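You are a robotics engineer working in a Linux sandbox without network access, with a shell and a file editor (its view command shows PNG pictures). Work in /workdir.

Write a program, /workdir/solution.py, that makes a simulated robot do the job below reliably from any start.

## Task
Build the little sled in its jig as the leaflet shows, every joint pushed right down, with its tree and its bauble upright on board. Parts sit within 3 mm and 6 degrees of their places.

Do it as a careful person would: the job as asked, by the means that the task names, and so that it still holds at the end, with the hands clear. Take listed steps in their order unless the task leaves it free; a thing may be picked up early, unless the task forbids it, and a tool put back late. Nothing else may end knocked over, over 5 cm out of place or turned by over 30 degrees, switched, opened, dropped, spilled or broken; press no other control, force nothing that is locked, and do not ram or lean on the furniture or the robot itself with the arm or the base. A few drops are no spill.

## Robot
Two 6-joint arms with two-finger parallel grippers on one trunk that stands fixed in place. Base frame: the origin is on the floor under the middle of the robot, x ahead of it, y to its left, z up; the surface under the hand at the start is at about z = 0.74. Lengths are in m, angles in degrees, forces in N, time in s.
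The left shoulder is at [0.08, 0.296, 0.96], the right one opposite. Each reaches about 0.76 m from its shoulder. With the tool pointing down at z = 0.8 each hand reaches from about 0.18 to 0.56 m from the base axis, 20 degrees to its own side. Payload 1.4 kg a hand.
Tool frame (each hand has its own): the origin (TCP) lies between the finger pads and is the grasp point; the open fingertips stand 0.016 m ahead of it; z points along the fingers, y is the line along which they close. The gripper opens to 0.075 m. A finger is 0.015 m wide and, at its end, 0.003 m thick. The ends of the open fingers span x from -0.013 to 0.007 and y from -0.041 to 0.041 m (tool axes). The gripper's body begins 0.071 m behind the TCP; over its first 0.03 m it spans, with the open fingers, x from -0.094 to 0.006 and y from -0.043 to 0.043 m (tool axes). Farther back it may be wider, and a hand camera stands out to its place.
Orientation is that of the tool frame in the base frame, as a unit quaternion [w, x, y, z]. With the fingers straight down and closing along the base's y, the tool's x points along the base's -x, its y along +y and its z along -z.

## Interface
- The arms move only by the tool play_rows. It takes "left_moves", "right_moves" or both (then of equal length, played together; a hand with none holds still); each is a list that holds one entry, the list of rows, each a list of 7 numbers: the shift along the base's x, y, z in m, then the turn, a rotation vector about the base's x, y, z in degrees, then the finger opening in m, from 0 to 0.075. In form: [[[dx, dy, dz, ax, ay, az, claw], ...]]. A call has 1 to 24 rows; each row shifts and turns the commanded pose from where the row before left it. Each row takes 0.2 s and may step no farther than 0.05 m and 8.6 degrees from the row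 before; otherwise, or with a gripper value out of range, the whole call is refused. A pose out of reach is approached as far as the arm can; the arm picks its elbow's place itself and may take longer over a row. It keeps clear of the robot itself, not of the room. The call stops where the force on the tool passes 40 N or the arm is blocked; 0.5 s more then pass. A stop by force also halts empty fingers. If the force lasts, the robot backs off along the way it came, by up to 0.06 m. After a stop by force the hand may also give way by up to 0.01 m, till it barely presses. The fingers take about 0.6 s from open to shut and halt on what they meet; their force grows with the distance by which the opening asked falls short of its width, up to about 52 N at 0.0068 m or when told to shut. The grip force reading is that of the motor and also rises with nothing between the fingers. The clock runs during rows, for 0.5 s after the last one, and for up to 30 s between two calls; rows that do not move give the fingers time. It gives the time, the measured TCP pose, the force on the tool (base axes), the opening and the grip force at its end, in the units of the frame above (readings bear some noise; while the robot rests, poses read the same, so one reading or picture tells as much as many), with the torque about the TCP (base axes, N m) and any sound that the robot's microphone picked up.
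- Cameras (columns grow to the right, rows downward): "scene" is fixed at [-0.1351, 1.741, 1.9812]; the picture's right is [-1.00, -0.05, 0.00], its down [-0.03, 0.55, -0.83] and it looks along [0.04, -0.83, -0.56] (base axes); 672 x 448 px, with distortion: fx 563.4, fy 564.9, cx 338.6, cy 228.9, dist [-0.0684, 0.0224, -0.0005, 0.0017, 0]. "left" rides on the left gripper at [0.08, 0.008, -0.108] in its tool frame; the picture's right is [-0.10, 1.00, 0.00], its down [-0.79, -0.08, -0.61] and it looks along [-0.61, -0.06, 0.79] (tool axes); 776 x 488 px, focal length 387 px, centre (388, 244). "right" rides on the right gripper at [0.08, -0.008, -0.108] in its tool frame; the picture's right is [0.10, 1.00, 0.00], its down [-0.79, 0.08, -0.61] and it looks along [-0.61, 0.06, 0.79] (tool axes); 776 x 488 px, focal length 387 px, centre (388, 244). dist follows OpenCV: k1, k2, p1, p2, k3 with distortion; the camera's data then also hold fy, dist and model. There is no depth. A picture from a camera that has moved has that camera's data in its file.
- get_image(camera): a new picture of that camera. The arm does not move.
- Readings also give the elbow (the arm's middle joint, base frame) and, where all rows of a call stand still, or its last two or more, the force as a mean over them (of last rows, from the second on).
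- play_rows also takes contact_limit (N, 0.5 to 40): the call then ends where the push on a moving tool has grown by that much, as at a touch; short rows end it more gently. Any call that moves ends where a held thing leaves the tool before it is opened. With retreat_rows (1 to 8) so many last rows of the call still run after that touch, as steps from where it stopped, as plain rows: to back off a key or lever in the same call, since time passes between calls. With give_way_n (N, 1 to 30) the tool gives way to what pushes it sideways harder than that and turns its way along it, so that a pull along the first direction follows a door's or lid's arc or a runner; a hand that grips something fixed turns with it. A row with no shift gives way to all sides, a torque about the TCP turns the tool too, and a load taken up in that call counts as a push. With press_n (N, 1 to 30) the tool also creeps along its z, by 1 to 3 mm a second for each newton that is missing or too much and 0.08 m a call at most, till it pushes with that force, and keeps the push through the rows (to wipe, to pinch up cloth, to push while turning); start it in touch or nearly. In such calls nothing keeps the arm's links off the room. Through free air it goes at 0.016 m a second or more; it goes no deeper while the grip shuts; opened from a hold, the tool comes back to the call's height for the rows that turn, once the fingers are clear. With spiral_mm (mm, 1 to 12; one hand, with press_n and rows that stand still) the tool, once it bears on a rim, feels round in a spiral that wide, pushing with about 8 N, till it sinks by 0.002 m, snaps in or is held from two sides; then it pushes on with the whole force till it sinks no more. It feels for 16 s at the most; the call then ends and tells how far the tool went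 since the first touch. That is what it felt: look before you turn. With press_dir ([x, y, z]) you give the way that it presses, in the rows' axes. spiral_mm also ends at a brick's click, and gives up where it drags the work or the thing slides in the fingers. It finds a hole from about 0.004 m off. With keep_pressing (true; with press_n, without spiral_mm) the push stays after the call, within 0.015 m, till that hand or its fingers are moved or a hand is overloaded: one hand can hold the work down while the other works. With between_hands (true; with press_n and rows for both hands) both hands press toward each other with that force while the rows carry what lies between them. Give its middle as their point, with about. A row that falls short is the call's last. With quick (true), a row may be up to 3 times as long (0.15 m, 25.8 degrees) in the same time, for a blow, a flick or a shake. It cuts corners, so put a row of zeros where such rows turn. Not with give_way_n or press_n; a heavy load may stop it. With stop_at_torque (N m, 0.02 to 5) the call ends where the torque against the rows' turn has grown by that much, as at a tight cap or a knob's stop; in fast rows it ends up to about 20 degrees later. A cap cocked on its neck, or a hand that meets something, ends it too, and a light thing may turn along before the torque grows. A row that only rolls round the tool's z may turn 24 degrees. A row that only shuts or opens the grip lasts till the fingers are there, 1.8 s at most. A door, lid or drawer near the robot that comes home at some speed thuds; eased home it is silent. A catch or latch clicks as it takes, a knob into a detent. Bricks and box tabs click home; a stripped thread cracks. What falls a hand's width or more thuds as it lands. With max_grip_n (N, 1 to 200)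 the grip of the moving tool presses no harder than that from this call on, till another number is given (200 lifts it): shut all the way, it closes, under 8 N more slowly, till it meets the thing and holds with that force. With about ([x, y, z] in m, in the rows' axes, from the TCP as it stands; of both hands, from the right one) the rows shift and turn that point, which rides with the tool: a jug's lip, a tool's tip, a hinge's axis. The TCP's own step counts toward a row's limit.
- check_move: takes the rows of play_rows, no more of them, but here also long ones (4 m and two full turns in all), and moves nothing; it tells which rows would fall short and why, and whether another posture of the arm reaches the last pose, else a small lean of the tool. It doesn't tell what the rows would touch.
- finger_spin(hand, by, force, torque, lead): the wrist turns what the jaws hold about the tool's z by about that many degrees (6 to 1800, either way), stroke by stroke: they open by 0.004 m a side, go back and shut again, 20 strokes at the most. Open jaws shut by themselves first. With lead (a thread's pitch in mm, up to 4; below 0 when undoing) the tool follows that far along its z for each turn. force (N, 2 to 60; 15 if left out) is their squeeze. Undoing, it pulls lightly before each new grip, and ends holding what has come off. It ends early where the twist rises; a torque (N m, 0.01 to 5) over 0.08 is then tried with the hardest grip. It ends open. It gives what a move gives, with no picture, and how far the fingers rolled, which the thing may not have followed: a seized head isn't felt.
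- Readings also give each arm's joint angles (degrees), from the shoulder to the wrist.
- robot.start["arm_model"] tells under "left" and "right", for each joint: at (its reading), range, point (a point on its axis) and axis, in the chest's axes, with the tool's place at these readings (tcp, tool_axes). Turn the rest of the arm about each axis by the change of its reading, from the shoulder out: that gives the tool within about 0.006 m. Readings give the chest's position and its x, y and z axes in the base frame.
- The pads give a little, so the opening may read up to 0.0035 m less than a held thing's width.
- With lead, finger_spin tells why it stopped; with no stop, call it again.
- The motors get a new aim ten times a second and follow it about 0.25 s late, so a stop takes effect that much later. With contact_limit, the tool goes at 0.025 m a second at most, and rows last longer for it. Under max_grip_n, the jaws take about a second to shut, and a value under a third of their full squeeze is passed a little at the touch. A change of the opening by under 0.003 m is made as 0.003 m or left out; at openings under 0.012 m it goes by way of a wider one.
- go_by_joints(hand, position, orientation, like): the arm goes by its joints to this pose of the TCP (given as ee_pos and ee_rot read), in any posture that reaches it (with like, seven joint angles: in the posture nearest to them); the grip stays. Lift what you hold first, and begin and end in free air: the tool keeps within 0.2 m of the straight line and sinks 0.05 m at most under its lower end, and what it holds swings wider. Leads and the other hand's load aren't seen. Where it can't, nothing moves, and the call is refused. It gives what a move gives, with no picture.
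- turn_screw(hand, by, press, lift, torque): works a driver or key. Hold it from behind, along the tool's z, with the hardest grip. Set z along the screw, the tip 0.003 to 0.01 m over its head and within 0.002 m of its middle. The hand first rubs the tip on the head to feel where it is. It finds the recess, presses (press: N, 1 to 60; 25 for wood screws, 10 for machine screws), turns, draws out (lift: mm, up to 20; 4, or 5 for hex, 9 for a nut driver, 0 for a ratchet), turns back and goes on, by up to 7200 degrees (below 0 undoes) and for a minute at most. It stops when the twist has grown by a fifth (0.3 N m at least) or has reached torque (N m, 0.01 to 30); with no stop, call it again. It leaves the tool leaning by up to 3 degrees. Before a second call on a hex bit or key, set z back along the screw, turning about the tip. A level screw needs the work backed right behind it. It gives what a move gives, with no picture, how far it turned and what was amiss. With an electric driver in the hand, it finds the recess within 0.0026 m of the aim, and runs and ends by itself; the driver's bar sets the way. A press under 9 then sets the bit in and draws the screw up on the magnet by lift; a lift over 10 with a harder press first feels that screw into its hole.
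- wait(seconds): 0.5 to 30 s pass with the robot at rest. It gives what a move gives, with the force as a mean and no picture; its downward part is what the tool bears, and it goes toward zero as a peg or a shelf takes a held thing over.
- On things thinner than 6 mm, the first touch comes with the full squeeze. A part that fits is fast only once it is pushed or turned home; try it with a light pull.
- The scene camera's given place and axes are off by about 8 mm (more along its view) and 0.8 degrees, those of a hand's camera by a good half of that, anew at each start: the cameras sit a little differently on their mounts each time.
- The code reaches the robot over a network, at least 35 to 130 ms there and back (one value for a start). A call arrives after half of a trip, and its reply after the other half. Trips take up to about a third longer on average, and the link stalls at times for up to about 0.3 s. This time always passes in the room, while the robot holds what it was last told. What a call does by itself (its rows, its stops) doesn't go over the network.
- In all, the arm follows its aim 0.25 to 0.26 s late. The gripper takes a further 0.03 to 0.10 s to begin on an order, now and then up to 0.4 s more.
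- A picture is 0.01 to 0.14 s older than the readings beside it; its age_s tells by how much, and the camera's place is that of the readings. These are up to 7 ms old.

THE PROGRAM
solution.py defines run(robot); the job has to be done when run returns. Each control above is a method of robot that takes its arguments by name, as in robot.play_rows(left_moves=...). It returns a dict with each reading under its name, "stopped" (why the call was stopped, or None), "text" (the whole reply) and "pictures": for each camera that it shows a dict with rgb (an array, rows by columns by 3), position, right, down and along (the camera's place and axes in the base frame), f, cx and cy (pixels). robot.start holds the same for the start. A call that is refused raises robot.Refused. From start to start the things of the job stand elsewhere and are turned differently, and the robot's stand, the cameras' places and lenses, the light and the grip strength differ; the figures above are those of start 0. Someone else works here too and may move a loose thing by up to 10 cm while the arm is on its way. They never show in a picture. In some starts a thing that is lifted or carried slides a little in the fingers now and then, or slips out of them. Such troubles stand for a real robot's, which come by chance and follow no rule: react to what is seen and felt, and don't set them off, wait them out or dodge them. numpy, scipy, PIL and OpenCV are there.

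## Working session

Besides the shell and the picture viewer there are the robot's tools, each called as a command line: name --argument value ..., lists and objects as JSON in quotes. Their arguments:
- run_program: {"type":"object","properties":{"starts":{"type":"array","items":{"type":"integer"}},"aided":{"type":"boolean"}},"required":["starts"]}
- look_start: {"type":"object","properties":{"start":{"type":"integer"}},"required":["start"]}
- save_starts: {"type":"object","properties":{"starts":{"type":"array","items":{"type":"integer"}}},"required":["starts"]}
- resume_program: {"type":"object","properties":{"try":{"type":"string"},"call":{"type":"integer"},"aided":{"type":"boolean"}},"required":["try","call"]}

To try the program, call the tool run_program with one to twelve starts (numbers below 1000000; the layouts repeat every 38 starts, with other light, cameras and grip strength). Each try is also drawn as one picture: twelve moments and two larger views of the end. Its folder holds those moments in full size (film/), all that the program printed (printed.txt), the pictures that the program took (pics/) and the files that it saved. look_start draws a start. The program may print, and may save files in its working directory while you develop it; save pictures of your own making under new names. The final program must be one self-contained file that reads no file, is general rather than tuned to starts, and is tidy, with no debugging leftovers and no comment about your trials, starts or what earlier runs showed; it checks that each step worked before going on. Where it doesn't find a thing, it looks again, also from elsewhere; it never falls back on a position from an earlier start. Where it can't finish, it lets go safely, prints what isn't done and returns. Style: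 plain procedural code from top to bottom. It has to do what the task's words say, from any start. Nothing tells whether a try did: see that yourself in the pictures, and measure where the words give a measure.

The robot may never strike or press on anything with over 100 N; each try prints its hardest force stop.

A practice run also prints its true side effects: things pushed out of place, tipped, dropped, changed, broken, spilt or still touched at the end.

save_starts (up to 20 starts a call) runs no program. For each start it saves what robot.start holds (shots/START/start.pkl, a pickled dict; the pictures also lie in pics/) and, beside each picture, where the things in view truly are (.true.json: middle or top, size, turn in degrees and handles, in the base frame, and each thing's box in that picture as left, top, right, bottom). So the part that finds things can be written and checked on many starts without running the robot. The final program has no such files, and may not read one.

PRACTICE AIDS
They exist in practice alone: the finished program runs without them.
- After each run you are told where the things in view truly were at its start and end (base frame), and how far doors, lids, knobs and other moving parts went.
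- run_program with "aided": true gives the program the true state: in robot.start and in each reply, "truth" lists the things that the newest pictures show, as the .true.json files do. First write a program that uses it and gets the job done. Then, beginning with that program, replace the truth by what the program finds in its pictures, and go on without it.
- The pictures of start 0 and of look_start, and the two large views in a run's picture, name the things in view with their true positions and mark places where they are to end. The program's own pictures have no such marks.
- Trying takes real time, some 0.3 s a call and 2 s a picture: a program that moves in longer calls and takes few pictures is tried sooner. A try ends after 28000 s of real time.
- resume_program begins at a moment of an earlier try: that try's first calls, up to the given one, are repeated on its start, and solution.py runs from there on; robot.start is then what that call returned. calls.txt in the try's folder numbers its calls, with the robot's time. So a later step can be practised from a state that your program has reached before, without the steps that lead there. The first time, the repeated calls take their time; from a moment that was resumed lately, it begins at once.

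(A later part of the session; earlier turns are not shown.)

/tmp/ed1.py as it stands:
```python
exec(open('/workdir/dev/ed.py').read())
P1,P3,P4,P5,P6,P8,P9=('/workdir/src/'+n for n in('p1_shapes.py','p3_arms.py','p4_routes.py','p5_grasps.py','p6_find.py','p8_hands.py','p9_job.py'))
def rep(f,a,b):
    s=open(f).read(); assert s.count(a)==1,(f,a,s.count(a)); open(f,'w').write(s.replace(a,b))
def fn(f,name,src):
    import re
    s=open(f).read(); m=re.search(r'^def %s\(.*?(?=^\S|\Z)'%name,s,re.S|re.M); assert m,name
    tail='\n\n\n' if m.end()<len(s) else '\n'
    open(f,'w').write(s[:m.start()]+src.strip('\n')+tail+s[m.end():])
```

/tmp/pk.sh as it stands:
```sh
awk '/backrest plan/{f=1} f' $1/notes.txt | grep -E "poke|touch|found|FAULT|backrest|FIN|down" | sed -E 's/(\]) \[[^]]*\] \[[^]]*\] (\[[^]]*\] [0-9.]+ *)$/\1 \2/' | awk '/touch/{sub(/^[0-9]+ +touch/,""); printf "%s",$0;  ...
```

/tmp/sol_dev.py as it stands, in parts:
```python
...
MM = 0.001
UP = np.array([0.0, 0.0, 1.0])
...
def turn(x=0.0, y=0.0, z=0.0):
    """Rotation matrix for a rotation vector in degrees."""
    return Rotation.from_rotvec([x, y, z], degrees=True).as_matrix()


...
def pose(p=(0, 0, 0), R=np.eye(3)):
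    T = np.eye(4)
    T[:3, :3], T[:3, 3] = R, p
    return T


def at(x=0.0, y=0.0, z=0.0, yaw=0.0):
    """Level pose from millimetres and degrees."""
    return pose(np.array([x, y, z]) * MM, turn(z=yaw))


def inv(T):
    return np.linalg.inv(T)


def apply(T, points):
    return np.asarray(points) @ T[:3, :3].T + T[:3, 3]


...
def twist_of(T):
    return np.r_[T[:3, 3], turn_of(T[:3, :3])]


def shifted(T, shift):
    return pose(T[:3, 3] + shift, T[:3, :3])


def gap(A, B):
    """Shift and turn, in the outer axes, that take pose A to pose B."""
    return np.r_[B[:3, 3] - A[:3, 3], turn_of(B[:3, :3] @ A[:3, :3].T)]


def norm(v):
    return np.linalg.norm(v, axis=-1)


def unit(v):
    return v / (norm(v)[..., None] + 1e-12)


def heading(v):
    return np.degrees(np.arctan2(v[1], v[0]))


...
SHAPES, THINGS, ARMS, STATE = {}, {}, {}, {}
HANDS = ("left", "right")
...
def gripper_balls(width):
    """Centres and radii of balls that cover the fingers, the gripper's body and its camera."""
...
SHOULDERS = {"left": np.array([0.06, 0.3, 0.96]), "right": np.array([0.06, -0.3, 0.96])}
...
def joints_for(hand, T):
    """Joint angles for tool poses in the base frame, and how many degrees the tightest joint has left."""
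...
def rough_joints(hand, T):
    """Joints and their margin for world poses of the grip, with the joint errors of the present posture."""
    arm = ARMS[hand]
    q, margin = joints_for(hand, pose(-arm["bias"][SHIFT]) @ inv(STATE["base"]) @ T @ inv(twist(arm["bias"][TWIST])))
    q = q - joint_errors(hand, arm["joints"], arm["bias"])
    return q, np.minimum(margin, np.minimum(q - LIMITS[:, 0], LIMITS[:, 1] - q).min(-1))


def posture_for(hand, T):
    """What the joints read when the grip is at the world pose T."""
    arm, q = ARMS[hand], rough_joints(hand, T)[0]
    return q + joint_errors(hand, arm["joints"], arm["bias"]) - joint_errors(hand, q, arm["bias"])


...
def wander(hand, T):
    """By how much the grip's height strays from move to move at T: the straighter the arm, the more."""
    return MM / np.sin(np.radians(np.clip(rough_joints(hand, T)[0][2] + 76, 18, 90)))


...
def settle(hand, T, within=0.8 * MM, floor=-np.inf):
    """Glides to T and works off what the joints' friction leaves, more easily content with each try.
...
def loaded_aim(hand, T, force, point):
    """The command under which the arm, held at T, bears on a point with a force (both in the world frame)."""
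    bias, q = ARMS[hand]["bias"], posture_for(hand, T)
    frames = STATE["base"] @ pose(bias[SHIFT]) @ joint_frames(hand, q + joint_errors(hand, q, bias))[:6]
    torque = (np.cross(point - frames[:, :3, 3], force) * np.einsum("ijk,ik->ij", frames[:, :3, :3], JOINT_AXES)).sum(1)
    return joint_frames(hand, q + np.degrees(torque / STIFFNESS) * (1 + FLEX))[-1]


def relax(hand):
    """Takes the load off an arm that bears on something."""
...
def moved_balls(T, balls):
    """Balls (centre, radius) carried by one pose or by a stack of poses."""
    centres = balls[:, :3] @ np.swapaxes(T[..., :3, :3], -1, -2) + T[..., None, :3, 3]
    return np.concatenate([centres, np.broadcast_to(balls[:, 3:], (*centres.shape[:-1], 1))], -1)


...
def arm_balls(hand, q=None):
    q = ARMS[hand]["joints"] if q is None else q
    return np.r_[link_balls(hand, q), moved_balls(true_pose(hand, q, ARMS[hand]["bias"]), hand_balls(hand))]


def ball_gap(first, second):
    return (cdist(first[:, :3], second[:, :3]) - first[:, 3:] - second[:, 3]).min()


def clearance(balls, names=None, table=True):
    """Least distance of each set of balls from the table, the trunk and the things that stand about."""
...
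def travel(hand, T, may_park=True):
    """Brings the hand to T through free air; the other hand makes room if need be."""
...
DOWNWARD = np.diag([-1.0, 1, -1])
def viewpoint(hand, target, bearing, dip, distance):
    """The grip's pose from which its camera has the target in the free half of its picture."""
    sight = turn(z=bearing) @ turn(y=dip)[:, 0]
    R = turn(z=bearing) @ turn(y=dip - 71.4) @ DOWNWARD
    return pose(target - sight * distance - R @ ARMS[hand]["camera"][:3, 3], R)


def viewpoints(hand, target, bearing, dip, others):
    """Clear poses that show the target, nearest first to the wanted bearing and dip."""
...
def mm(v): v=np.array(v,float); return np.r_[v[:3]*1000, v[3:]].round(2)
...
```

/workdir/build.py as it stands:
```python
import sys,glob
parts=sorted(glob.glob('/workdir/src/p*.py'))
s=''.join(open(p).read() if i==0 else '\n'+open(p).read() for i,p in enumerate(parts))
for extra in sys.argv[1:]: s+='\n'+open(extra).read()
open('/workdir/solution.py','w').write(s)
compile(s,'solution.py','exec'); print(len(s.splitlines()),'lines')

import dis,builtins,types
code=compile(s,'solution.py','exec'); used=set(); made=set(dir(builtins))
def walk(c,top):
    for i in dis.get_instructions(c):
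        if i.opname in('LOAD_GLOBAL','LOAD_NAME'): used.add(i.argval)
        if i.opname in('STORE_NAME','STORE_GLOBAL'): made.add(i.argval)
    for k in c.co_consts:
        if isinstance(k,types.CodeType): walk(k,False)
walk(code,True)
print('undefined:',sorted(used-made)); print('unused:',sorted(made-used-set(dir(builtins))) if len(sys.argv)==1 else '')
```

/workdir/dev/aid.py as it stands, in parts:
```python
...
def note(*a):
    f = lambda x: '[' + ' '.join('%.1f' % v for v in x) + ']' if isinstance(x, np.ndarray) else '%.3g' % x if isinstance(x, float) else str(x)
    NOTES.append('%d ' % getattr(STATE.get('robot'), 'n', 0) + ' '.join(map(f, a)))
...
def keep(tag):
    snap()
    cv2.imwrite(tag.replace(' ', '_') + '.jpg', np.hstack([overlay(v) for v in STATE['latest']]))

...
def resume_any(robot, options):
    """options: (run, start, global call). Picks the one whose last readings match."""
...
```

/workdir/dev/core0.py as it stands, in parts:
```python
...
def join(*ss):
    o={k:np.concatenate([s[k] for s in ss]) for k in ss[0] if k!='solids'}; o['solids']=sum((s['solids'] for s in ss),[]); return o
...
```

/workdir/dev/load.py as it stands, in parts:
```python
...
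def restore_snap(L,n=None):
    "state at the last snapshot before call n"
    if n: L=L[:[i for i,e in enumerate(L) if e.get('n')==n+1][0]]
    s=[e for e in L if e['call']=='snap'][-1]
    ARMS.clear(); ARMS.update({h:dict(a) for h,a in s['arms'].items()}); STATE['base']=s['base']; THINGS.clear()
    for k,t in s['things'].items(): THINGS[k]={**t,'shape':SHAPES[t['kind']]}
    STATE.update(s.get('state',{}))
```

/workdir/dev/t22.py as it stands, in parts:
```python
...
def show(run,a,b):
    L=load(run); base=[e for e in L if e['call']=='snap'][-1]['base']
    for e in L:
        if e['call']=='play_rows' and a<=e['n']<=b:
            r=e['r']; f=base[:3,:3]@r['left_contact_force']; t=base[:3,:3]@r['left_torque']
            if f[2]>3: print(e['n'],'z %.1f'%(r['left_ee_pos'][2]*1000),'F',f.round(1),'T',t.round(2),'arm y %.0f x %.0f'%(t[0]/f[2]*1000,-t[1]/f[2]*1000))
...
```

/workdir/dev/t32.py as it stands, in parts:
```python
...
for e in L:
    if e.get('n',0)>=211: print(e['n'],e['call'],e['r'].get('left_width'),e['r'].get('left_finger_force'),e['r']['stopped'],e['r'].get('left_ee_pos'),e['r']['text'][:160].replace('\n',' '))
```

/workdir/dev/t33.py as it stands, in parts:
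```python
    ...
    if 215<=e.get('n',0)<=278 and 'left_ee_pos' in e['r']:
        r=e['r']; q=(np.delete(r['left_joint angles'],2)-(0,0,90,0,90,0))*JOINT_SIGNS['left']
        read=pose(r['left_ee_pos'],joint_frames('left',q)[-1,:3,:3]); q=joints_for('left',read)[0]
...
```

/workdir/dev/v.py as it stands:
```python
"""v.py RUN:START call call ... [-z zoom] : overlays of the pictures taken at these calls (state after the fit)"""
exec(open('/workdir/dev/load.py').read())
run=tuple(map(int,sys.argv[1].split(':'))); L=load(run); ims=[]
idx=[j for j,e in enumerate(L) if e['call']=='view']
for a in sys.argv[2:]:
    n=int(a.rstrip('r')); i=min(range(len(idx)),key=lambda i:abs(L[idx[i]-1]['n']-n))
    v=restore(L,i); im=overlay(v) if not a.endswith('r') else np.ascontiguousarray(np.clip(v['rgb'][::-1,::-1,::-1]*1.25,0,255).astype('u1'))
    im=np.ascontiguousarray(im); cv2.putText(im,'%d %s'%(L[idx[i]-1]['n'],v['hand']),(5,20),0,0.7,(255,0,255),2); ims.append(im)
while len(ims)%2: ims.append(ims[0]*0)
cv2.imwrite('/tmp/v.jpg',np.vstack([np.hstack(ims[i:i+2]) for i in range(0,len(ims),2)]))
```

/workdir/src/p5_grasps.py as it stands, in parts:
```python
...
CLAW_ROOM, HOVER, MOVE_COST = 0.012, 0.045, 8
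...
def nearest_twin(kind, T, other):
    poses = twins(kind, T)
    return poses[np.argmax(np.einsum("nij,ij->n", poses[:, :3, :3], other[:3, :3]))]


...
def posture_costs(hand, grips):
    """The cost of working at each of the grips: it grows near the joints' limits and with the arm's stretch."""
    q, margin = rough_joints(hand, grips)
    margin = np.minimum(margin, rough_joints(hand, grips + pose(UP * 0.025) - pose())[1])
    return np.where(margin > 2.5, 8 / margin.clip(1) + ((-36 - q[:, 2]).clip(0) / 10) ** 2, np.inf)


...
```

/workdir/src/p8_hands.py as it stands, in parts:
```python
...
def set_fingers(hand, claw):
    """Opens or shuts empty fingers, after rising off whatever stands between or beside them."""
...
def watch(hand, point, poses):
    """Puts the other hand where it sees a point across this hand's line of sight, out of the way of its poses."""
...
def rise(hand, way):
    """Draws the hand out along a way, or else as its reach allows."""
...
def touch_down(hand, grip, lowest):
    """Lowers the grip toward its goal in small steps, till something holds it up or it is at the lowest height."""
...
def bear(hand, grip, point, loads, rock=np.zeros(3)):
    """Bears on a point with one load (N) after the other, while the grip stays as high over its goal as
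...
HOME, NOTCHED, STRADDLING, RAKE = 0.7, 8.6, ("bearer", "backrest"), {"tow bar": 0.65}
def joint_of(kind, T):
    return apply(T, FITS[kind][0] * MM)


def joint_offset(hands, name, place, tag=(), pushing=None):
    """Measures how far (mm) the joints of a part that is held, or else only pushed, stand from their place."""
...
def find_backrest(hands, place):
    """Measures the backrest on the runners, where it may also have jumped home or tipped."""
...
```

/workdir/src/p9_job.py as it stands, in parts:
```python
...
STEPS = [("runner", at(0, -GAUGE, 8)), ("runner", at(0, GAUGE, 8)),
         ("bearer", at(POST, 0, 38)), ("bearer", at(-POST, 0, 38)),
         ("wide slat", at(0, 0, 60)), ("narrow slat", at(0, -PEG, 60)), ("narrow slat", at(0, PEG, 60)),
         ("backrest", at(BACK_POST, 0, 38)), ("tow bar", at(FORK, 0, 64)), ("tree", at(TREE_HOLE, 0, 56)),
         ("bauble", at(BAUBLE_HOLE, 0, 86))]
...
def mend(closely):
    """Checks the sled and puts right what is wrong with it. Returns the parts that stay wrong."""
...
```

```bash
cd /workdir; ls runs/079_start1230/poke* | head -30; python3 - <<'E'
import cv2,numpy as np
d='/workdir/runs/079_start1230/'
ims=[cv2.imread(d+n) for n in('poke_691_end.jpg','poke_719_end.jpg')]
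cv2.imwrite('/tmp/v.jpg',np.vstack(ims))
E
```

```text
runs/079_start1230/poke_1002_end.jpg
runs/079_start1230/poke_1024_over.jpg
runs/079_start1230/poke_1039_end.jpg
runs/079_start1230/poke_1137_over.jpg
runs/079_start1230/poke_1150_end.jpg
runs/079_start1230/poke_1170_over.jpg
runs/079_start1230/poke_1183_end.jpg
runs/079_start1230/poke_633_over.jpg
runs/079_start1230/poke_654_end.jpg
runs/079_start1230/poke_670_over.jpg
runs/079_start1230/poke_691_end.jpg
runs/079_start1230/poke_704_over.jpg
runs/079_start1230/poke_719_end.jpg
runs/079_start1230/poke_736_over.jpg
runs/079_start1230/poke_752_end.jpg
runs/079_start1230/poke_769_over.jpg
runs/079_start1230/poke_785_end.jpg
runs/079_start1230/poke_842_over.jpg
runs/079_start1230/poke_855_end.jpg
runs/079_start1230/poke_989_over.jpg
```

View /tmp/v.jpg

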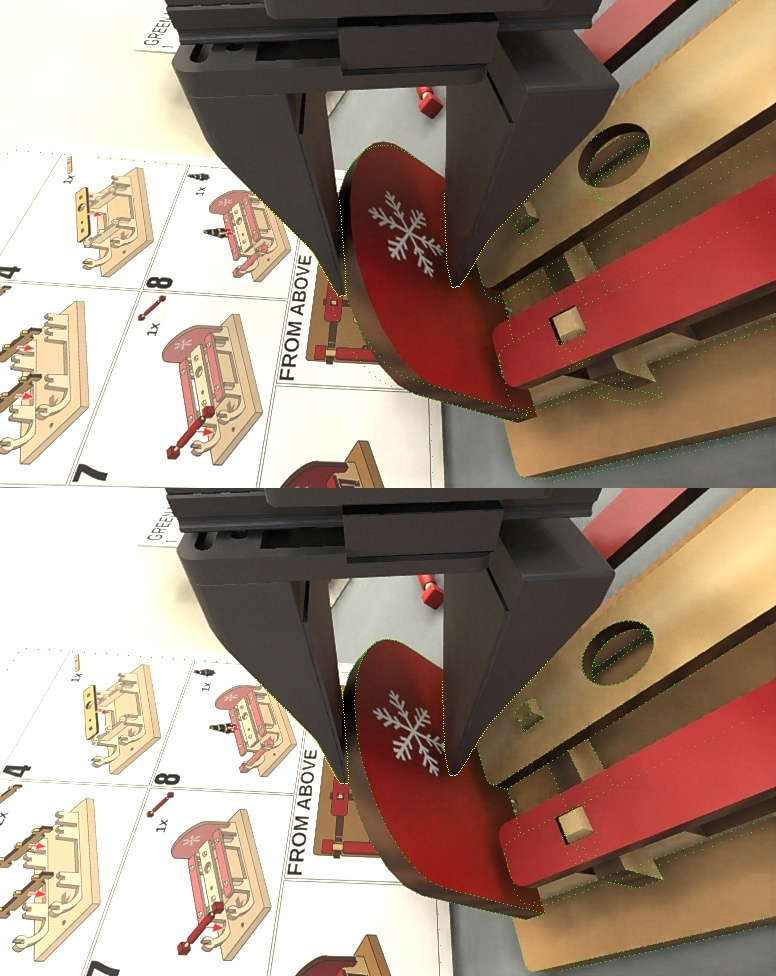

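```bash
cd /workdir; sh /tmp/pk.sh runs/079_start1192 | grep -v "found\|down\|pick" | head -48; sh /tmp/pk.sh runs/079_start1190 | grep -v "found\|down\|pick" | head -40
```

```text
579 backrest plan ('left', True, '22.0', '8') [69.0 1.0 104.3 -23.3 -7.8 87.0]
599 held backrest 0.87 [0.2 -0.1 -2.6 0.1 -1.1 0.3]
603 over backrest 0.86 miss [-0.3 -0.5 -1.0 0.1 0.3 -0.7]
655 backrest poke left 0 1 0 0.325 -1.92
673 poke [0.0 0.0 4.0] [-1.0 0.1 8.6] [0.2 -21.0 -0.2] [-0.9 0.2 0.5] 0.84 [1.7 0.8 1.3]
675 poke [0.8 -0.0 4.0] [-0.6 0.1 8.3] [1.4 -19.7 0.3] [-0.8 0.7 0.5] 0.84 [1.7 0.7 1.1]
677 poke [1.5 -0.1 5.8] [-0.1 0.3 8.4] [1.7 -16.4 0.2] [-0.6 1.0 0.5] 0.84 [1.8 0.7 0.9]
679 poke [2.3 -0.1 7.8] [0.5 0.4 8.3] [0.5 -12.6 -0.1] [-0.4 1.0 0.4] 0.86 [1.8 0.7 0.5]
681 poke [2.9 -0.2 7.8] [1.3 1.1 8.6] [-1.5 -7.4 -0.1] [-0.4 1.1 0.5] 0.85 [1.9 0.6 0.2]
683 poke [3.4 -0.5 7.8] [1.7 0.9 8.5] [-0.9 -1.9 0.7] [-0.3 1.2 0.5] 0.88 [1.8 0.6 -0.0]
688 backrest poke left 1 1 0 0.351 -7.5
701 poke [0.0 0.0 4.0] [0.6 0.1 8.5] [-0.6 -2.6 -2.0] [-0.2 0.3 0.6] 0.47 [1.6 1.9 -7.5]
703 poke [0.3 -0.0 4.0] [-0.0 0.5 9.4] [1.8 -2.7 -1.5] [-0.1 0.3 0.5] 0.29 [1.1 7.3 -22.7]
709 backrest poke left 0 1 0 0.326 -11.9
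725 poke [0.0 0.0 4.0] [-0.5 0.5 7.2] [-2.4 -19.9 -0.4] [-1.0 0.2 0.6] 0.82 [1.1 0.6 1.0]
727 poke [0.8 -0.1 4.0] [-0.3 0.4 6.9] [-2.2 -19.4 -0.3] [-0.9 0.2 0.6] 0.84 [1.2 0.6 0.9]
729 poke [1.5 -0.2 5.8] [-0.1 0.5 6.6] [-2.0 -18.4 -0.2] [-0.8 0.4 0.5] 0.84 [1.2 0.4 0.7]
731 poke [2.3 -0.3 7.8] [0.1 0.5 6.4] [-1.8 -16.7 -0.0] [-0.8 0.5 0.5] 0.82 [1.3 0.6 0.5]
733 poke [2.9 -0.4 7.8] [0.5 0.4 6.3] [-1.8 -12.9 0.1] [-0.7 0.4 0.5] 0.82 [1.3 0.5 0.4]
735 poke [3.4 -0.5 7.8] [0.8 0.5 6.1] [-1.6 -8.0 0.4] [-0.4 0.4 0.4] 0.81 [1.3 0.4 0.2]
737 poke [3.8 -0.5 7.8] [1.1 0.4 5.6] [-1.8 -2.5 0.6] [-0.2 0.4 0.4] 0.84 [1.2 0.5 0.1]
742 backrest poke left 1 1 0 0.351 -9.6
759 poke [0.0 0.0 4.0] [0.5 0.3 6.3] [-1.5 -2.5 0.3] [-0.4 0.3 0.7] 0.90 [2.4 2.2 -2.2]
761 poke [0.3 -0.1 4.0] [0.7 0.6 6.3] [-1.6 -2.1 0.4] [-0.3 0.5 0.7] 0.90 [3.1 2.3 -2.8]
763 poke [0.5 -0.2 5.8] [0.8 0.7 6.1] [-1.7 -1.8 0.4] [-0.2 0.6 0.7] 0.91 [3.0 2.3 -3.0]
765 poke [0.6 -0.4 7.8] [-0.8 0.6 6.0] [2.5 -4.3 -1.4] [-0.1 0.5 0.5] 0.38 [3.7 9.1 -19.4]
771 backrest poke left 0 1 0 0.323 -5.77
788 poke [0.0 0.0 4.0] [0.2 0.4 5.6] [-0.8 -19.3 -0.2] [-0.8 0.4 0.6] 0.83 [-0.2 0.8 0.5]
790 poke [0.8 -0.1 4.0] [0.3 0.4 5.4] [-0.8 -19.3 -0.2] [-0.8 0.5 0.6] 0.83 [-0.2 0.9 0.5]
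792 poke [1.5 -0.2 5.8] [0.5 0.3 5.4] [-0.9 -18.8 -0.2] [-0.7 0.4 0.7] 0.82 [-0.3 0.8 0.4]
794 poke [2.3 -0.2 7.8] [0.7 0.3 5.3] [-0.9 -18.5 -0.2] [-0.5 0.5 0.6] 0.83 [-0.3 0.8 0.3]
796 poke [2.9 -0.3 7.8] [1.0 0.3 5.2] [-0.9 -17.6 -0.2] [-0.3 0.5 0.7] 0.83 [-0.2 0.8 0.3]
798 poke [3.4 -0.3 7.8] [1.2 0.2 4.9] [-0.8 -15.2 -0.0] [-0.2 0.6 0.5] 0.82 [-0.3 0.8 0.3]
800 poke [3.8 -0.3 7.8] [1.2 0.3 5.0] [-1.1 -12.6 0.1] [-0.2 0.8 0.7] 0.85 [-0.3 0.9 0.3]
802 poke [4.3 -0.4 10.0] [1.2 0.8 4.9] [-1.7 -9.9 0.3] [-0.1 1.1 0.7] 0.85 [-0.3 0.8 0.0]
804 poke [4.7 -0.6 10.0] [1.3 0.9 4.5] [-2.1 -5.5 0.2] [0.1 1.1 0.6] 0.84 [-0.2 0.7 -0.1]
806 poke [4.7 -0.8 10.0] [1.3 0.9 4.1] [-2.3 -0.8 0.0] [0.2 1.1 0.7] 0.86 [-0.3 0.7 -0.1]
812 FAULT ['runner 1'] ['backrest']
818 FAULT [] ['backrest']
819 backrest poke left 1 1 0 0.344 -4.24
834 poke [0.0 0.0 4.0] [0.0 0.3 4.8] [-0.1 -1.1 -2.6] [-0.2 0.2 0.7] 0.48 [0.6 5.3 -6.4]
836 poke [0.2 -0.1 4.0] [-0.1 0.2 4.9] [-0.1 -0.8 -2.8] [-0.2 0.2 0.8] 0.47 [0.6 5.2 -6.6]
838 poke [0.3 -0.1 5.8] [-0.2 0.3 4.9] [0.0 -0.7 -2.7] [-0.3 0.2 0.8] 0.47 [0.5 5.4 -7.0]
840 poke [0.4 -0.2 7.8] [-0.2 0.2 4.8] [0.3 -0.7 -2.7] [-0.3 0.2 0.7] 0.44 [1.1 5.8 -7.8]
842 poke [0.6 -0.2 10.1] [-0.2 0.2 4.7] [0.4 -1.1 -2.5] [-0.4 0.3 0.7] 0.45 [3.6 6.4 -9.8]
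846 backrest again None
853 FAULT [] ['backrest']

636 backrest plan ('left', True, '14.3', '8') [74.0 0.5 105.9 -15.6 -7.8 88.7]
656 held backrest 0.90 [-0.3 0.1 -1.2 -0.1 -0.3 -0.1]
662 over backrest 0.87 miss [-0.1 1.1 -0.9 0.1 0.3 0.0]
665 over backrest 0.87 miss [0.0 1.0 -0.7 0.2 0.3 0.2]
668 over backrest 0.90 miss [0.8 0.7 1.1 0.1 0.2 0.3]
708 backrest poke left 0 1 0 0.309 2.43
733 poke [0.0 0.0 4.0] [0.1 0.3 7.8] [-0.0 -15.5 0.2] [0.2 0.2 0.8] 0.89 [0.7 -0.3 0.8]
736 poke [0.8 -0.1 4.0] [0.5 0.4 7.6] [1.3 -13.5 0.0] [0.4 0.6 0.6] 0.90 [0.7 -0.3 0.7]
739 poke [1.5 -0.2 5.8] [0.7 0.4 7.4] [1.7 -10.2 -0.0] [0.4 0.8 0.7] 0.88 [0.8 -0.4 0.4]
742 poke [2.3 -0.3 7.8] [0.9 0.5 6.9] [1.9 -5.3 -0.1] [0.4 0.9 0.6] 0.88 [0.6 -0.3 0.2]
745 poke [2.7 -0.4 7.8] [0.6 0.2 5.9] [2.4 -0.2 -0.1] [0.2 0.3 0.8] 0.87 [0.6 -0.4 -0.0]
751 backrest poke left 1 1 0 0.32 12.1
773 poke [0.0 0.0 4.0] [0.2 0.1 5.7] [2.7 -9.8 -0.2] [0.2 0.1 0.9] 0.90 [9.3 0.7 -7.5]
780 backrest poke left 0 1 0 0.313 11.9
808 poke [0.0 0.0 4.0] [0.5 0.1 5.6] [2.4 -12.2 -0.1] [0.2 0.1 0.8] 0.88 [0.9 0.0 0.8]
811 poke [0.8 -0.0 4.0] [0.6 0.0 5.5] [2.4 -10.4 -0.2] [0.3 0.1 0.8] 0.90 [1.0 -0.0 0.8]
814 poke [1.5 -0.0 5.8] [0.6 -0.0 5.2] [2.5 -6.5 -0.2] [0.3 0.1 0.8] 0.91 [1.0 -0.1 0.5]
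817 poke [2.3 -0.0 7.8] [0.4 -0.0 3.5] [3.3 -1.1 -0.0] [0.2 0.3 1.1] 0.89 [1.1 -0.2 0.0]
823 backrest poke left 1 1 0 0.322 18
850 poke [0.0 0.0 4.0] [0.1 -0.0 3.2] [3.4 -3.2 0.0] [0.3 0.2 1.1] 0.82 [2.9 -0.2 -1.9]
853 poke [0.4 0.0 4.0] [0.1 -0.1 3.2] [3.4 -3.6 0.0] [0.4 0.2 1.1] 0.84 [4.0 -1.3 -2.6]
856 poke [0.9 0.0 5.8] [-0.1 -0.2 3.3] [3.5 -3.6 0.0] [0.3 0.0 1.2] 0.84 [5.9 -2.6 -4.2]
859 poke [1.4 0.1 7.8] [-0.6 0.1 2.3] [2.4 -4.5 -0.1] [-0.3 0.2 1.2] 0.84 [7.2 -4.4 -5.5]
865 backrest poke left 1 1 0 0.318 10.7
887 poke [0.0 0.0 4.0] [-0.6 0.1 2.2] [2.2 -4.5 0.0] [-0.4 0.3 1.2] 0.90 [2.4 0.8 -2.2]
890 poke [0.7 -0.0 4.0] [-0.7 0.1 2.3] [2.2 -4.4 -0.0] [-0.5 0.2 1.2] 0.90 [3.9 -0.1 -3.2]
893 poke [1.3 -0.0 5.8] [-0.8 0.0 2.3] [2.3 -4.4 -0.1] [-0.7 0.2 1.2] 0.89 [6.5 -1.1 -5.5]
896 poke [2.0 -0.0 7.8] [-0.7 0.0 2.2] [2.1 -4.6 0.0] [-0.1 2.0 0.4] 0.88 [8.4 -2.0 -6.8]
1055 FAULT [] ['backrest']
1063 FAULT [] ['backrest']
1064 backrest poke left 1 1 15 1.86 1.87
1084 poke [0.0 0.0 4.0] [0.6 0.4 1.0] [1.1 -4.3 0.1] [0.7 -0.1 0.0] 0.89 [2.0 0.6 -1.7]
1086 poke [0.5 -0.1 4.0] [0.7 0.4 0.9] [1.3 -2.0 0.1] [0.7 -0.1 0.0] 0.90 [2.3 0.5 -1.9]
1088 poke [0.6 -0.2 5.8] [0.7 0.4 0.6] [1.6 -1.3 0.0] [0.8 -0.1 0.0] 0.81 [2.2 0.5 -2.0]
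1090 poke [0.7 -0.3 10.5] [0.6 0.4 -0.5] [0.0 -0.6 -3.0] [0.5 -0.3 0.1] 0.46 [1.9 0.0 -8.2]
1094 backrest again False
1101 FAULT [] ['backrest']
1102 backrest poke left 1 1 15 1.86 0.411
1119 poke [0.0 0.0 4.0] [0.4 0.4 -0.6] [-0.4 -5.8 0.1] [0.1 0.3 0.0] 0.88 [0.4 0.4 -0.8]
```

```bash
cd /workdir; cat > /tmp/e.py <<'E'
exec(open('/tmp/ed1.py').read())
fn(P8,'poke_home','''
def poke_home(name, place):
    """Rights the backrest and presses it home with a fingertip on its arch, where a leaning hand gets though it can't
    pinch. The other finger hangs just over the deck, so a hand that slips can't fall far. Returns whether it got home."""
    thing, others, claw = THINGS[name], [n for n in THINGS if n != name], 0.045
    thing["T"] = nearest_twin("backrest", thing["T"], place)
    aside = np.clip(5 * gap(place, thing["T"])[3], -20, 20)
    spot = np.array([0, aside, 49.6 + 30.4 * np.sqrt(1 - (aside / 55) ** 2)]) * MM
    leans, sides, swings = choices = np.array(list(product(range(40, 66, 5), (-1, 1), (-15, 0, 15)))).T
    hands_at = np.array([pose(R=turn(y=-lean) @ DOWNWARD @ turn(z=90 * side) @ turn(y=swing))
                         @ at(0, -side * claw / MM / 2, -16) for lean, side, swing in choices.T])
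    ends = [pose(apply(T, spot)) @ hands_at for T in (thing["T"], place)]
    room = np.min([clearance(moved_balls(grips, gripper_balls(claw)), others) for grips in ends], 0)
    costs = np.array([sum(posture_costs(hand, grips) for grips in ends) for hand in HANDS])
    costs += abs(swings) / 10 + (65 - leans) / 10 + 99 * (room < 5 * MM)
    h, k = np.unravel_index(costs.argmin(), costs.shape)
    hand, over = HANDS[h], lambda height: pose(apply(thing["T"], spot) + UP * height) @ hands_at[k]
    set_fingers(hand, claw)
    note(name, "poke", hand, choices[:, k], float(costs.min()), float(aside))
    if costs.min() > 50 or not travel(hand, over(0.02) @ at(z=-20)):
        return False
    hands, arm = watch(hand, joint_of("backrest", place), [over(0), over(HOVER)]), ARMS[hand]
    for height in (8, 2, 2):
        find_backrest(hands, place)
        settle(hand, over(height * MM + 2.5 * wander(hand, over(0))))
    touch_down(hand, over(0), -2 * MM)
    side, force, stalls, last, finished = np.zeros(2), 4, 0, np.inf, False
    bear(hand, over(0), apply(thing["T"], spot), [-force * thing["T"][:3, 2]])
    for _ in range(45):
        _, y, height = joint_offset(hands, name, place, ("poke", np.r_[side, force]), hand)
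        top, touch = apply(thing["T"], spot), (arm["T"] @ inv(hands_at[k]))[:3, 3]
        note("      touch", (touch - top) / MM)
        miss = np.array([(apply(place, spot) - top)[0] / MM, -y])
        stalls, last = (0 if last - height > 0.8 else stalls + 1), height
        home = height < HOME and abs(miss[0]) < 3 and abs(y) < 1
        if home and finished or force == 26 and stalls > 4 or norm((touch - top) * (1, 0.5, 1)) > 7 * MM:
            break
        if home:
            force, finished = min(1.3 * force + 3, 26), True
        elif stalls > (0 if abs(miss[0]) < 4 or force < 7 else 4) and force < 26:
            force, stalls = min(1.14 * force + 1.2, 26), 1
        limit = force * np.array([np.clip(0.1 * abs(miss[0]), 0.3, 0.5), 0.25])
        side = (0.8 * side + (0.06 + 0.012 * force) * miss.clip(-7, 7) * (1, 2)).clip(-limit, limit)
        point = np.r_[(touch + top)[:2] / 2 + miss.clip(-3, 3) * MM, touch[2]]
        load = np.r_[side, 0] - force * np.array([thing["T"][0, 2], aside / 100, 1])
        if bear(hand, pose(point) @ hands_at[k], point, [load]):
            break
    keep("poke %d end" % STATE["robot"].n)
    relax(hand)
    rise(hand, unit(UP - 0.3 * X))
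    find_backrest(hands, place)
    return home
''')
E
python3 /tmp/e.py; cat > exp/e34.py <<'E'
def go(robot):
    resume_any(robot, [(79,1192,654),(79,1230,620),(79,1190,707)])
    name='backrest'; place=dict(STEPS)[name]
    for _ in range(5):
        if poke_home(name,place): break
    STATE['built'][name]=place; note('mend',mend(False))
    note('FIN')
E
python3 build.py dev/aid.py exp/e34.py; for a in 1192:650,656 1230:616,622 1190:703,709; do sed -n "${a#*:}p" runs/079_start${a%:*}/calls.txt | cut -c1-90; done
```

```text
2589 lines
undefined: []
unused: 
650 704.4 s play_rows
651 705.9 s play_rows
652 706.0 s get_image
653 706.2 s get_image
654 707.7 s play_rows
655 708.7 s play_rows
656 712.4 s play_rows
616 620.7 s play_rows
617 621.7 s play_rows
618 623.1 s play_rows
619 623.1 s get_image
620 623.2 s get_image
621 625.0 s play_rows
622 628.6 s play_rows
703 754.6 s play_rows
704 755.6 s play_rows
705 757.4 s play_rows
706 757.5 s get_image
707 757.6 s get_image
708 759.3 s play_rows
709 762.9 s play_rows
```

```bash
cd /workdir; sed -i 's/1192,654/1192,653/' exp/e34.py; python3 build.py dev/aid.py exp/e34.py
```

```text
2589 lines
undefined: []
unused: 
```

resume_program --try "runs/079_start1192" --call 653

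```text
start 1192: the program ran to its end; ended at 796 s after 78 calls; force stops 0; side effects: none; picture: runs/080_start1192/film.png
truly, at the start (base frame, m): sled runner middle [0.555, 0.232, 0.778], turned -87.0 degrees; sled runner middle [0.557, 0.187, 0.778], turned -87.0 degrees; cross bearer middle [0.365, 0.303, 0.756], turned 104.0 degrees; cross bearer middle [0.39, 0.111, 0.756], turned -158.0 degrees; backrest middle [0.626, 0.318, 0.784], turned -87.0 degrees; narrow slat middle [0.425, -0.08, 0.756], turned -86.0 degrees; narrow slat middle [0.434, -0.2, 0.756], turned -86.0 degrees; wide slat middle [0.429, -0.14, 0.756], turned -86.0 degrees; tow bar middle [0.691, -0.187, 0.748], turned 94.0 degrees; small bauble middle [0.623, 0.002, 0.786], turned 16.0 degrees; mini yarn tree middle [0.517, -0.267, 0.777], turned -15.0 degrees; slat rest middle [0.429, -0.14, 0.746], turned -86.0 degrees; clear dome middle [0.487, 0.58, 0.777], turned -90.0 degrees; green mailer left inner wall middle [0.475, -0.376, 0.741], turned to -0.0 degrees (shut 90.0, open 0.0); ornament rack middle [0.617, -0.076, 0.748], turned -101.0 degrees; name board middle [0.637, 0.54, 0.763], turned -90.0 degrees
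truly, at the end (base frame, m): sled runner middle [0.557, 0.121, 0.782], turned -90.0 degrees; sled runner middle [0.557, 0.041, 0.782], turned -90.0 degrees; cross bearer middle [0.517, 0.081, 0.795], turned 90.0 degrees; cross bearer middle [0.622, 0.081, 0.794], turned -90.0 degrees; backrest middle [0.659, 0.081, 0.819], turned -90.0 degrees; narrow slat middle [0.57, 0.039, 0.805], turned -90.0 degrees; narrow slat middle [0.57, 0.123, 0.803], turned -90.0 degrees; wide slat middle [0.57, 0.081, 0.804], turned -90.0 degrees; tow bar middle [0.691, -0.187, 0.748], turned 94.0 degrees; small bauble middle [0.625, -0.038, 0.784], turned 6.0 degrees; mini yarn tree middle [0.517, -0.267, 0.777], turned -15.0 degrees; ornament rack middle [0.618, -0.075, 0.748], turned -101.0 degrees; slat rest middle [0.429, -0.14, 0.746], turned -86.0 degrees; slotted rack middle [0.563, 0.273, 0.745], turned -87.0 degrees; leaflet middle [0.84, 0.129, 0.873], turned -101.0 degrees; green mailer left inner wall middle [0.475, -0.376, 0.741], turned to -0.0 degrees (shut 90.0, open 0.0)
truly, parts that move: green mailer left inner wall turns from 90 (shut) to 0 (open) degrees: -0 at the start, -0 to -0 on the way, -0 at the end; green mailer left wall top turns from 90 (shut) to 0 (open) degrees: -0 at the start, -0 to -0 on the way, -0 at the end; green mailer left front ear turns from 90 (shut) to 0 (open) degrees: -0 at the start, -0 to -0 on the way, -0 at the end; green mailer left outer wall turns from 90 (shut) to 0 (open) degrees: -0 at the start, -0 to -0 on the way, -0 at the end; green mailer front wall turns from 90 (shut) to 0 (open) degrees: -0 at the start, -0 to -0 on the way, -0 at the end; green mailer left back ear turns from 90 (shut) to 0 (open) degrees: 0 at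 the start, 0 to 0 on the way, 0 at the end
resumed (79, 1192) 653 miss 0.0007
```

```bash
cd /workdir; sed -i 's#awk .\/backrest plan\/{f=1} f. \$1/notes.txt#awk -v f=$2 "/backrest plan/{f=1} f" $1/notes.txt#' /tmp/pk.sh; sh /tmp/pk.sh runs/080* 1 | head -70
```

```text
656 backrest poke left [65.0 1.0 0.0] 0.359 0.479
660 found 0.82 [3.0 0.6 9.1 -0.2 -20.7 0.2]
663 found 0.79 [2.5 0.8 8.6 -0.3 -20.7 0.3]
665 found 0.82 [2.9 0.5 9.6 -0.2 -20.8 0.2]
669 down [0.9 -1.3 1.3 -0.3 -0.3 0.2] 4
671 poke [0.0 0.0 4.0] [-0.5 0.4 9.0] [-0.4 -21.1 -0.1] [-0.8 0.4 0.7] 0.82 [0.9 0.1 0.9]
673 poke [0.8 -0.1 4.0] [-0.2 0.6 8.8] [-0.0 -20.3 0.0] [-0.8 0.7 0.7] 0.81 [1.0 0.0 0.8]
675 poke [1.5 -0.2 5.8] [0.3 0.7 8.6] [0.7 -19.1 0.3] [-0.6 1.0 0.7] 0.82 [1.1 0.0 0.5]
677 poke [2.3 -0.4 7.8] [0.6 0.7 8.4] [1.2 -17.6 0.2] [-0.3 1.1 0.3] 0.82 [1.1 0.1 0.3]
679 poke [2.9 -0.5 7.8] [1.3 0.8 8.1] [1.9 -13.9 0.2] [-0.1 1.2 0.1] 0.84 [1.2 0.0 0.2]
681 poke [3.4 -0.7 7.8] [1.8 0.8 7.7] [2.2 -8.7 -0.2] [-0.0 1.4 0.0] 0.88 [1.1 -0.0 0.1]
683 poke [3.8 -0.8 7.8] [2.3 1.0 7.9] [1.7 -3.5 -0.5] [0.1 1.2 0.1] 0.89 [1.2 -0.1 -0.2]
685 poke [3.0 -1.0 10.1] [2.7 0.9 7.7] [1.6 -0.1 -1.2] [0.3 1.3 0.1] 0.90 [1.1 -0.2 -0.4]
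687 poke [1.9 -1.2 12.7] [2.5 -1.6 8.1] [1.5 0.9 -1.1] [0.4 3.4 0.1] 0.87 [0.1 -3.1 -0.1]
689 poke [0.6 -0.1 15.6] [2.3 -2.0 7.7] [1.5 0.5 -1.5] [0.4 3.9 0.1] 0.88 [0.9 -0.1 -0.8]
691 poke [-0.3 1.1 19.0] [2.2 -2.3 7.2] [1.0 0.3 -1.4] [0.3 4.0 0.1] 0.88 [0.8 -0.2 -1.0]
697 found 0.84 [0.8 0.3 -0.6 -0.2 -3.8 -0.2]
698 backrest poke left [65.0 1.0 0.0] 0.36 -0.934
700 found 0.83 [1.0 0.9 0.1 0.1 -4.2 -0.2]
703 found 0.87 [1.2 1.0 0.2 -0.1 -4.2 -0.2]
705 found 0.87 [1.2 0.9 -0.0 -0.0 -4.2 -0.2]
711 down [0.9 -0.0 0.4 -0.5 -0.6 0.1] 6
713 poke [0.0 0.0 4.0] [0.5 0.8 -0.0] [0.1 -4.0 -0.2] [-0.9 1.3 0.7] 0.87 [0.6 0.6 0.2]
715 poke [0.5 -0.2 4.0] [0.5 0.7 -0.2] [0.1 -3.0 -0.2] [-0.8 1.4 0.5] 0.87 [0.6 0.6 0.2]
717 poke [0.8 -0.3 5.8] [0.8 0.8 -0.7] [0.0 -1.8 -0.3] [-0.5 1.6 0.0] 0.88 [0.6 0.6 0.0]
719 poke [0.9 -0.6 10.5] [0.9 0.7 -0.8] [-0.0 -1.3 -0.4] [-0.4 1.7 0.2] 0.90 [0.5 0.6 -0.4]
723 found 0.89 [0.8 0.8 -0.2 -0.1 -1.4 -0.1]
725 FAULT ['runner 1'] []
731 FIN
```

```bash
cd /workdir; python3 - <<'E'
exec(open('/workdir/dev/load.py').read())
L=load((80,1192))
for e in L:
    if e.get('n') in (686,688,690,692,693) and e['call']=='play_rows':
        r=e['r']; print(e['n'],r['stopped'],r['left_joint angles'],r['left_contact_force'],r['left_width'],'|',r['text'].split('time_s')[0][:300].replace('\n',' '))
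restore_snap(L,691); print(joints_for('left',ARMS['left']['aim']),ARMS['left']['joints'])
E
python3 dev/v.py 80:1192 685 687 691 697
```

```text
686 None [32.5, 55.1, 0.0, 87.2, -24.9, 117.9, -72.8] [-0.9, 0.9, 13.2] 0.0462 | 
688 None [32.5, 55.2, 0.0, 87.3, -24.6, 118.0, -72.8] [-0.2, 0.1, 14.9] 0.0465 | 
690 None [32.3, 55.4, 0.0, 87.6, -24.4, 118.0, -73.0] [1.2, -1.0, 18.6] 0.0469 | 
692 stopped in row 4 (left hand): the arm was blocked (hand on something outside); the commanded pose is now the measured one [32.4, 54.2, 0.0, 88.7, -28.3, 119.8, -73.5] [-2.2, 2.8, 2.8] 0.0451 | 
693 None [32.4, 54.7, 0.0, 88.5, -25.8, 119.3, -73.2] [-3.0, 1.5, 2.7] 0.0453 | 
(array([-32.07799423,  63.08264375,   3.35812605,  -2.45644861,  22.80224235,  68.12767305]), np.float64(49.872326947611754)) [-32.25992924  54.75264058  -2.70706177 -26.11382269  28.3400284   73.39616282]
```

View /tmp/v.jpg

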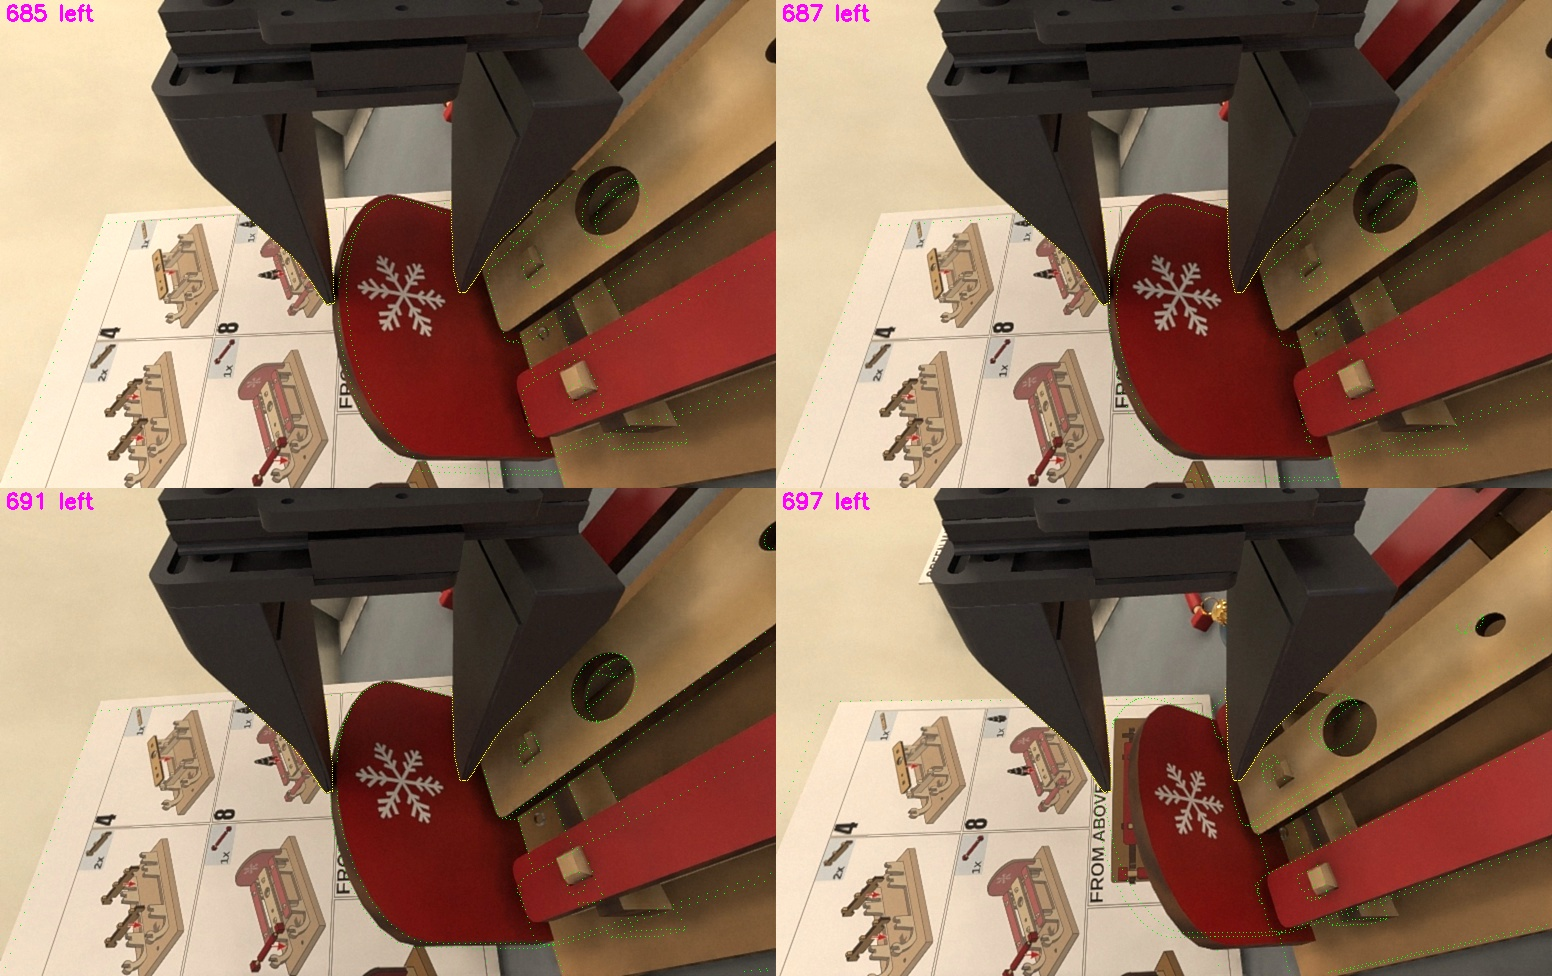

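```bash
cd /workdir; python3 - <<'E'
exec(open('/workdir/dev/load.py').read())
L=load((80,1192)); restore_snap(L,669)
hand,other='left','right'; place=dict(STEPS)['backrest']; point=joint_of('backrest',place)
print(ARMS['right']['joints'].round(), mm(twist_of(ARMS['right']['T']))[:3])
for side in(1,-1):
  for lean in (50,65):
    H=pose(R=turn(y=-lean) @ DOWNWARD @ turn(z=90 * side))@ at(0, -side * 22.5, -16)
    G=pose(apply(THINGS['backrest']['T'],(0,0,.08)))@H
    poses=[G,shifted(G,UP*HOVER)]
    busy = np.concatenate([arm_balls(hand, posture_for(hand, T)) for T in poses])
    natural = heading(point - apply(STATE["base"], SHOULDERS[other]))
    bearing = natural + 0.6 * ((heading(poses[0][:, 1]) - natural + 90) % 180 - 90)
    for extra in(.05,.035,.015):
        b=busy.copy(); b[:,3]+=extra
        V=list(islice(viewpoints(other, point, bearing, 33, b), 3))
        print(side,lean,extra,round(natural),round(bearing),[(round(heading(point-(T@ARMS[other]['camera'])[:3,3])),round(float(norm(point-(T@ARMS[other]['camera'])[:3,3])),2)) for T in V])
E
grep -h -o "stopped in row[^\"]*" runs/07[0-9]*/calls.txt | cut -c1-120 | sort | uniq -c | head; head -3 runs/080*/calls.txt
```

```text
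[-27.  -0.   9.  70.   1.  -2.] [-268.87 -503.24  262.33]
1 50 0.05 32 13 []
1 50 0.035 32 13 []
1 50 0.015 32 13 [(58, 0.46)]
1 65 0.05 32 13 []
1 65 0.035 32 13 []
1 65 0.015 32 13 [(58, 0.46)]
-1 50 0.05 32 13 []
-1 50 0.035 32 13 []
-1 50 0.015 32 13 [(58, 0.46)]
-1 65 0.05 32 13 []
-1 65 0.035 32 13 []
-1 65 0.015 32 13 [(58, 0.46)]
1 0.3 s get_image
2 0.5 s get_image
3 1.8 s play_rows
```

```bash
cd /workdir; python3 - <<'E'
exec(open('/workdir/dev/load.py').read())
L=load((80,1192)); restore_snap(L,669)
hand,other='left','right'; place=dict(STEPS)['backrest']; point=joint_of('backrest',place)
H=pose(R=turn(y=-60) @ DOWNWARD @ turn(z=90))@ at(0, -22.5, -16)
G=pose(apply(THINGS['backrest']['T'],(0,0,.08)))@H
busy = np.concatenate([arm_balls(hand, posture_for(hand, T)) for T in [G,shifted(G,UP*HOVER)]])
for dist in(.39,.46,.54):
  for dip in(23,33,43):
    out=[]
    for b in range(28,104,15):
        T=viewpoint(other,point,b,dip,dist); q,m=rough_joints(other,T); B=arm_balls(other,q)
        out.append('%3d: m%3.0f g%4.0f c%3.0f'%(b,m,ball_gap(B,busy)*1000,clearance(B[9:])*1000))
    print(dist,dip,' |'.join(out))
E
cat > exp/e35.py <<'E'
def go(robot):
    resume_any(robot, [(79,1192,653)])
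    name='backrest'; place=dict(STEPS)[name]
    for _ in range(5):
        if poke_home(name,place): break
    thing=THINGS[name]; hand='left'; arm=ARMS[hand]
    for lean in (65,55,45):
        H=pose(R=turn(y=-lean) @ DOWNWARD @ turn(z=90))@ at(0, -22.5, -16)
        over=lambda h: pose(apply(thing['T'],(0,0,.08))+UP*h)@H
        travel(hand,over(.03),False)
        for h in(8,2,2): find_backrest([hand],place); settle(hand,over((h+2)*MM))
        touch_down(hand,over(0),-2*MM); point=apply(thing['T'],(0,0,.08))
        for f in (4,10,16,19,21,23,25,27,29):
            A=loaded_aim(hand,over(0),-f*UP,point)
            s=bear(hand,over(0),point,[-f*UP])
            note('ramp',lean,f,joints_for(hand,A)[0]-arm['joints'],float(norm(gap(arm['read'],A)[:3])),float(norm(gap(arm['read'],A)[3:])),arm['force'],s and s[:70])
            if s: break
        relax(hand); rise(hand,UP)
    note('FIN')
E
python3 build.py dev/aid.py exp/e35.py
```

```text
0.39 23  28: m 66 g -16 c 30 | 43: m 68 g  39 c 30 | 58: m 56 g  71 c 30 | 73: m 30 g 100 c 30 | 88: m-15 g 123 c 30 |103: m-15 g 124 c 30
0.39 33  28: m 51 g -17 c 30 | 43: m 50 g  26 c 30 | 58: m 35 g  46 c 30 | 73: m-15 g  73 c 30 | 88: m-15 g  95 c 30 |103: m-15 g  97 c 30
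0.39 43  28: m-15 g -19 c 30 | 43: m-15 g  14 c 30 | 58: m-15 g  30 c 30 | 73: m-15 g  54 c 30 | 88: m-15 g  71 c 30 |103: m-15 g  68 c 30
0.46 23  28: m 55 g  36 c 30 | 43: m 57 g  86 c 30 | 58: m 52 g 131 c 30 | 73: m 29 g 163 c 30 | 88: m-15 g 181 c 30 |103: m-19 g 172 c 30
0.46 33  28: m 49 g  13 c 30 | 43: m 48 g  68 c 30 | 58: m 35 g 108 c 30 | 73: m-15 g 133 c 30 | 88: m-15 g 152 c 30 |103: m-17 g 144 c 30
0.46 43  28: m  8 g  14 c 30 | 43: m  6 g  61 c 30 | 58: m-15 g  88 c 30 | 73: m-15 g 112 c 30 | 88: m-15 g 123 c 30 |103: m-16 g 116 c 30
0.54 23  28: m 47 g  98 c 30 | 43: m 49 g 150 c 30 | 58: m 47 g 204 c 30 | 73: m 14 g 234 c 30 | 88: m-18 g 243 c 30 |103: m-26 g 222 c 30
0.54 33  28: m 41 g  70 c 30 | 43: m 39 g 124 c 30 | 58: m 25 g 178 c 30 | 73: m-15 g 203 c 30 | 88: m-17 g 213 c 30 |103: m-24 g 195 c 30
0.54 43  28: m  6 g  62 c 30 | 43: m  4 g 116 c 30 | 58: m-15 g 156 c 30 | 73: m-15 g 178 c 30 | 88: m-18 g 181 c 30 |103: m-22 g 167 c 30
2601 lines
undefined: []
unused: 
```

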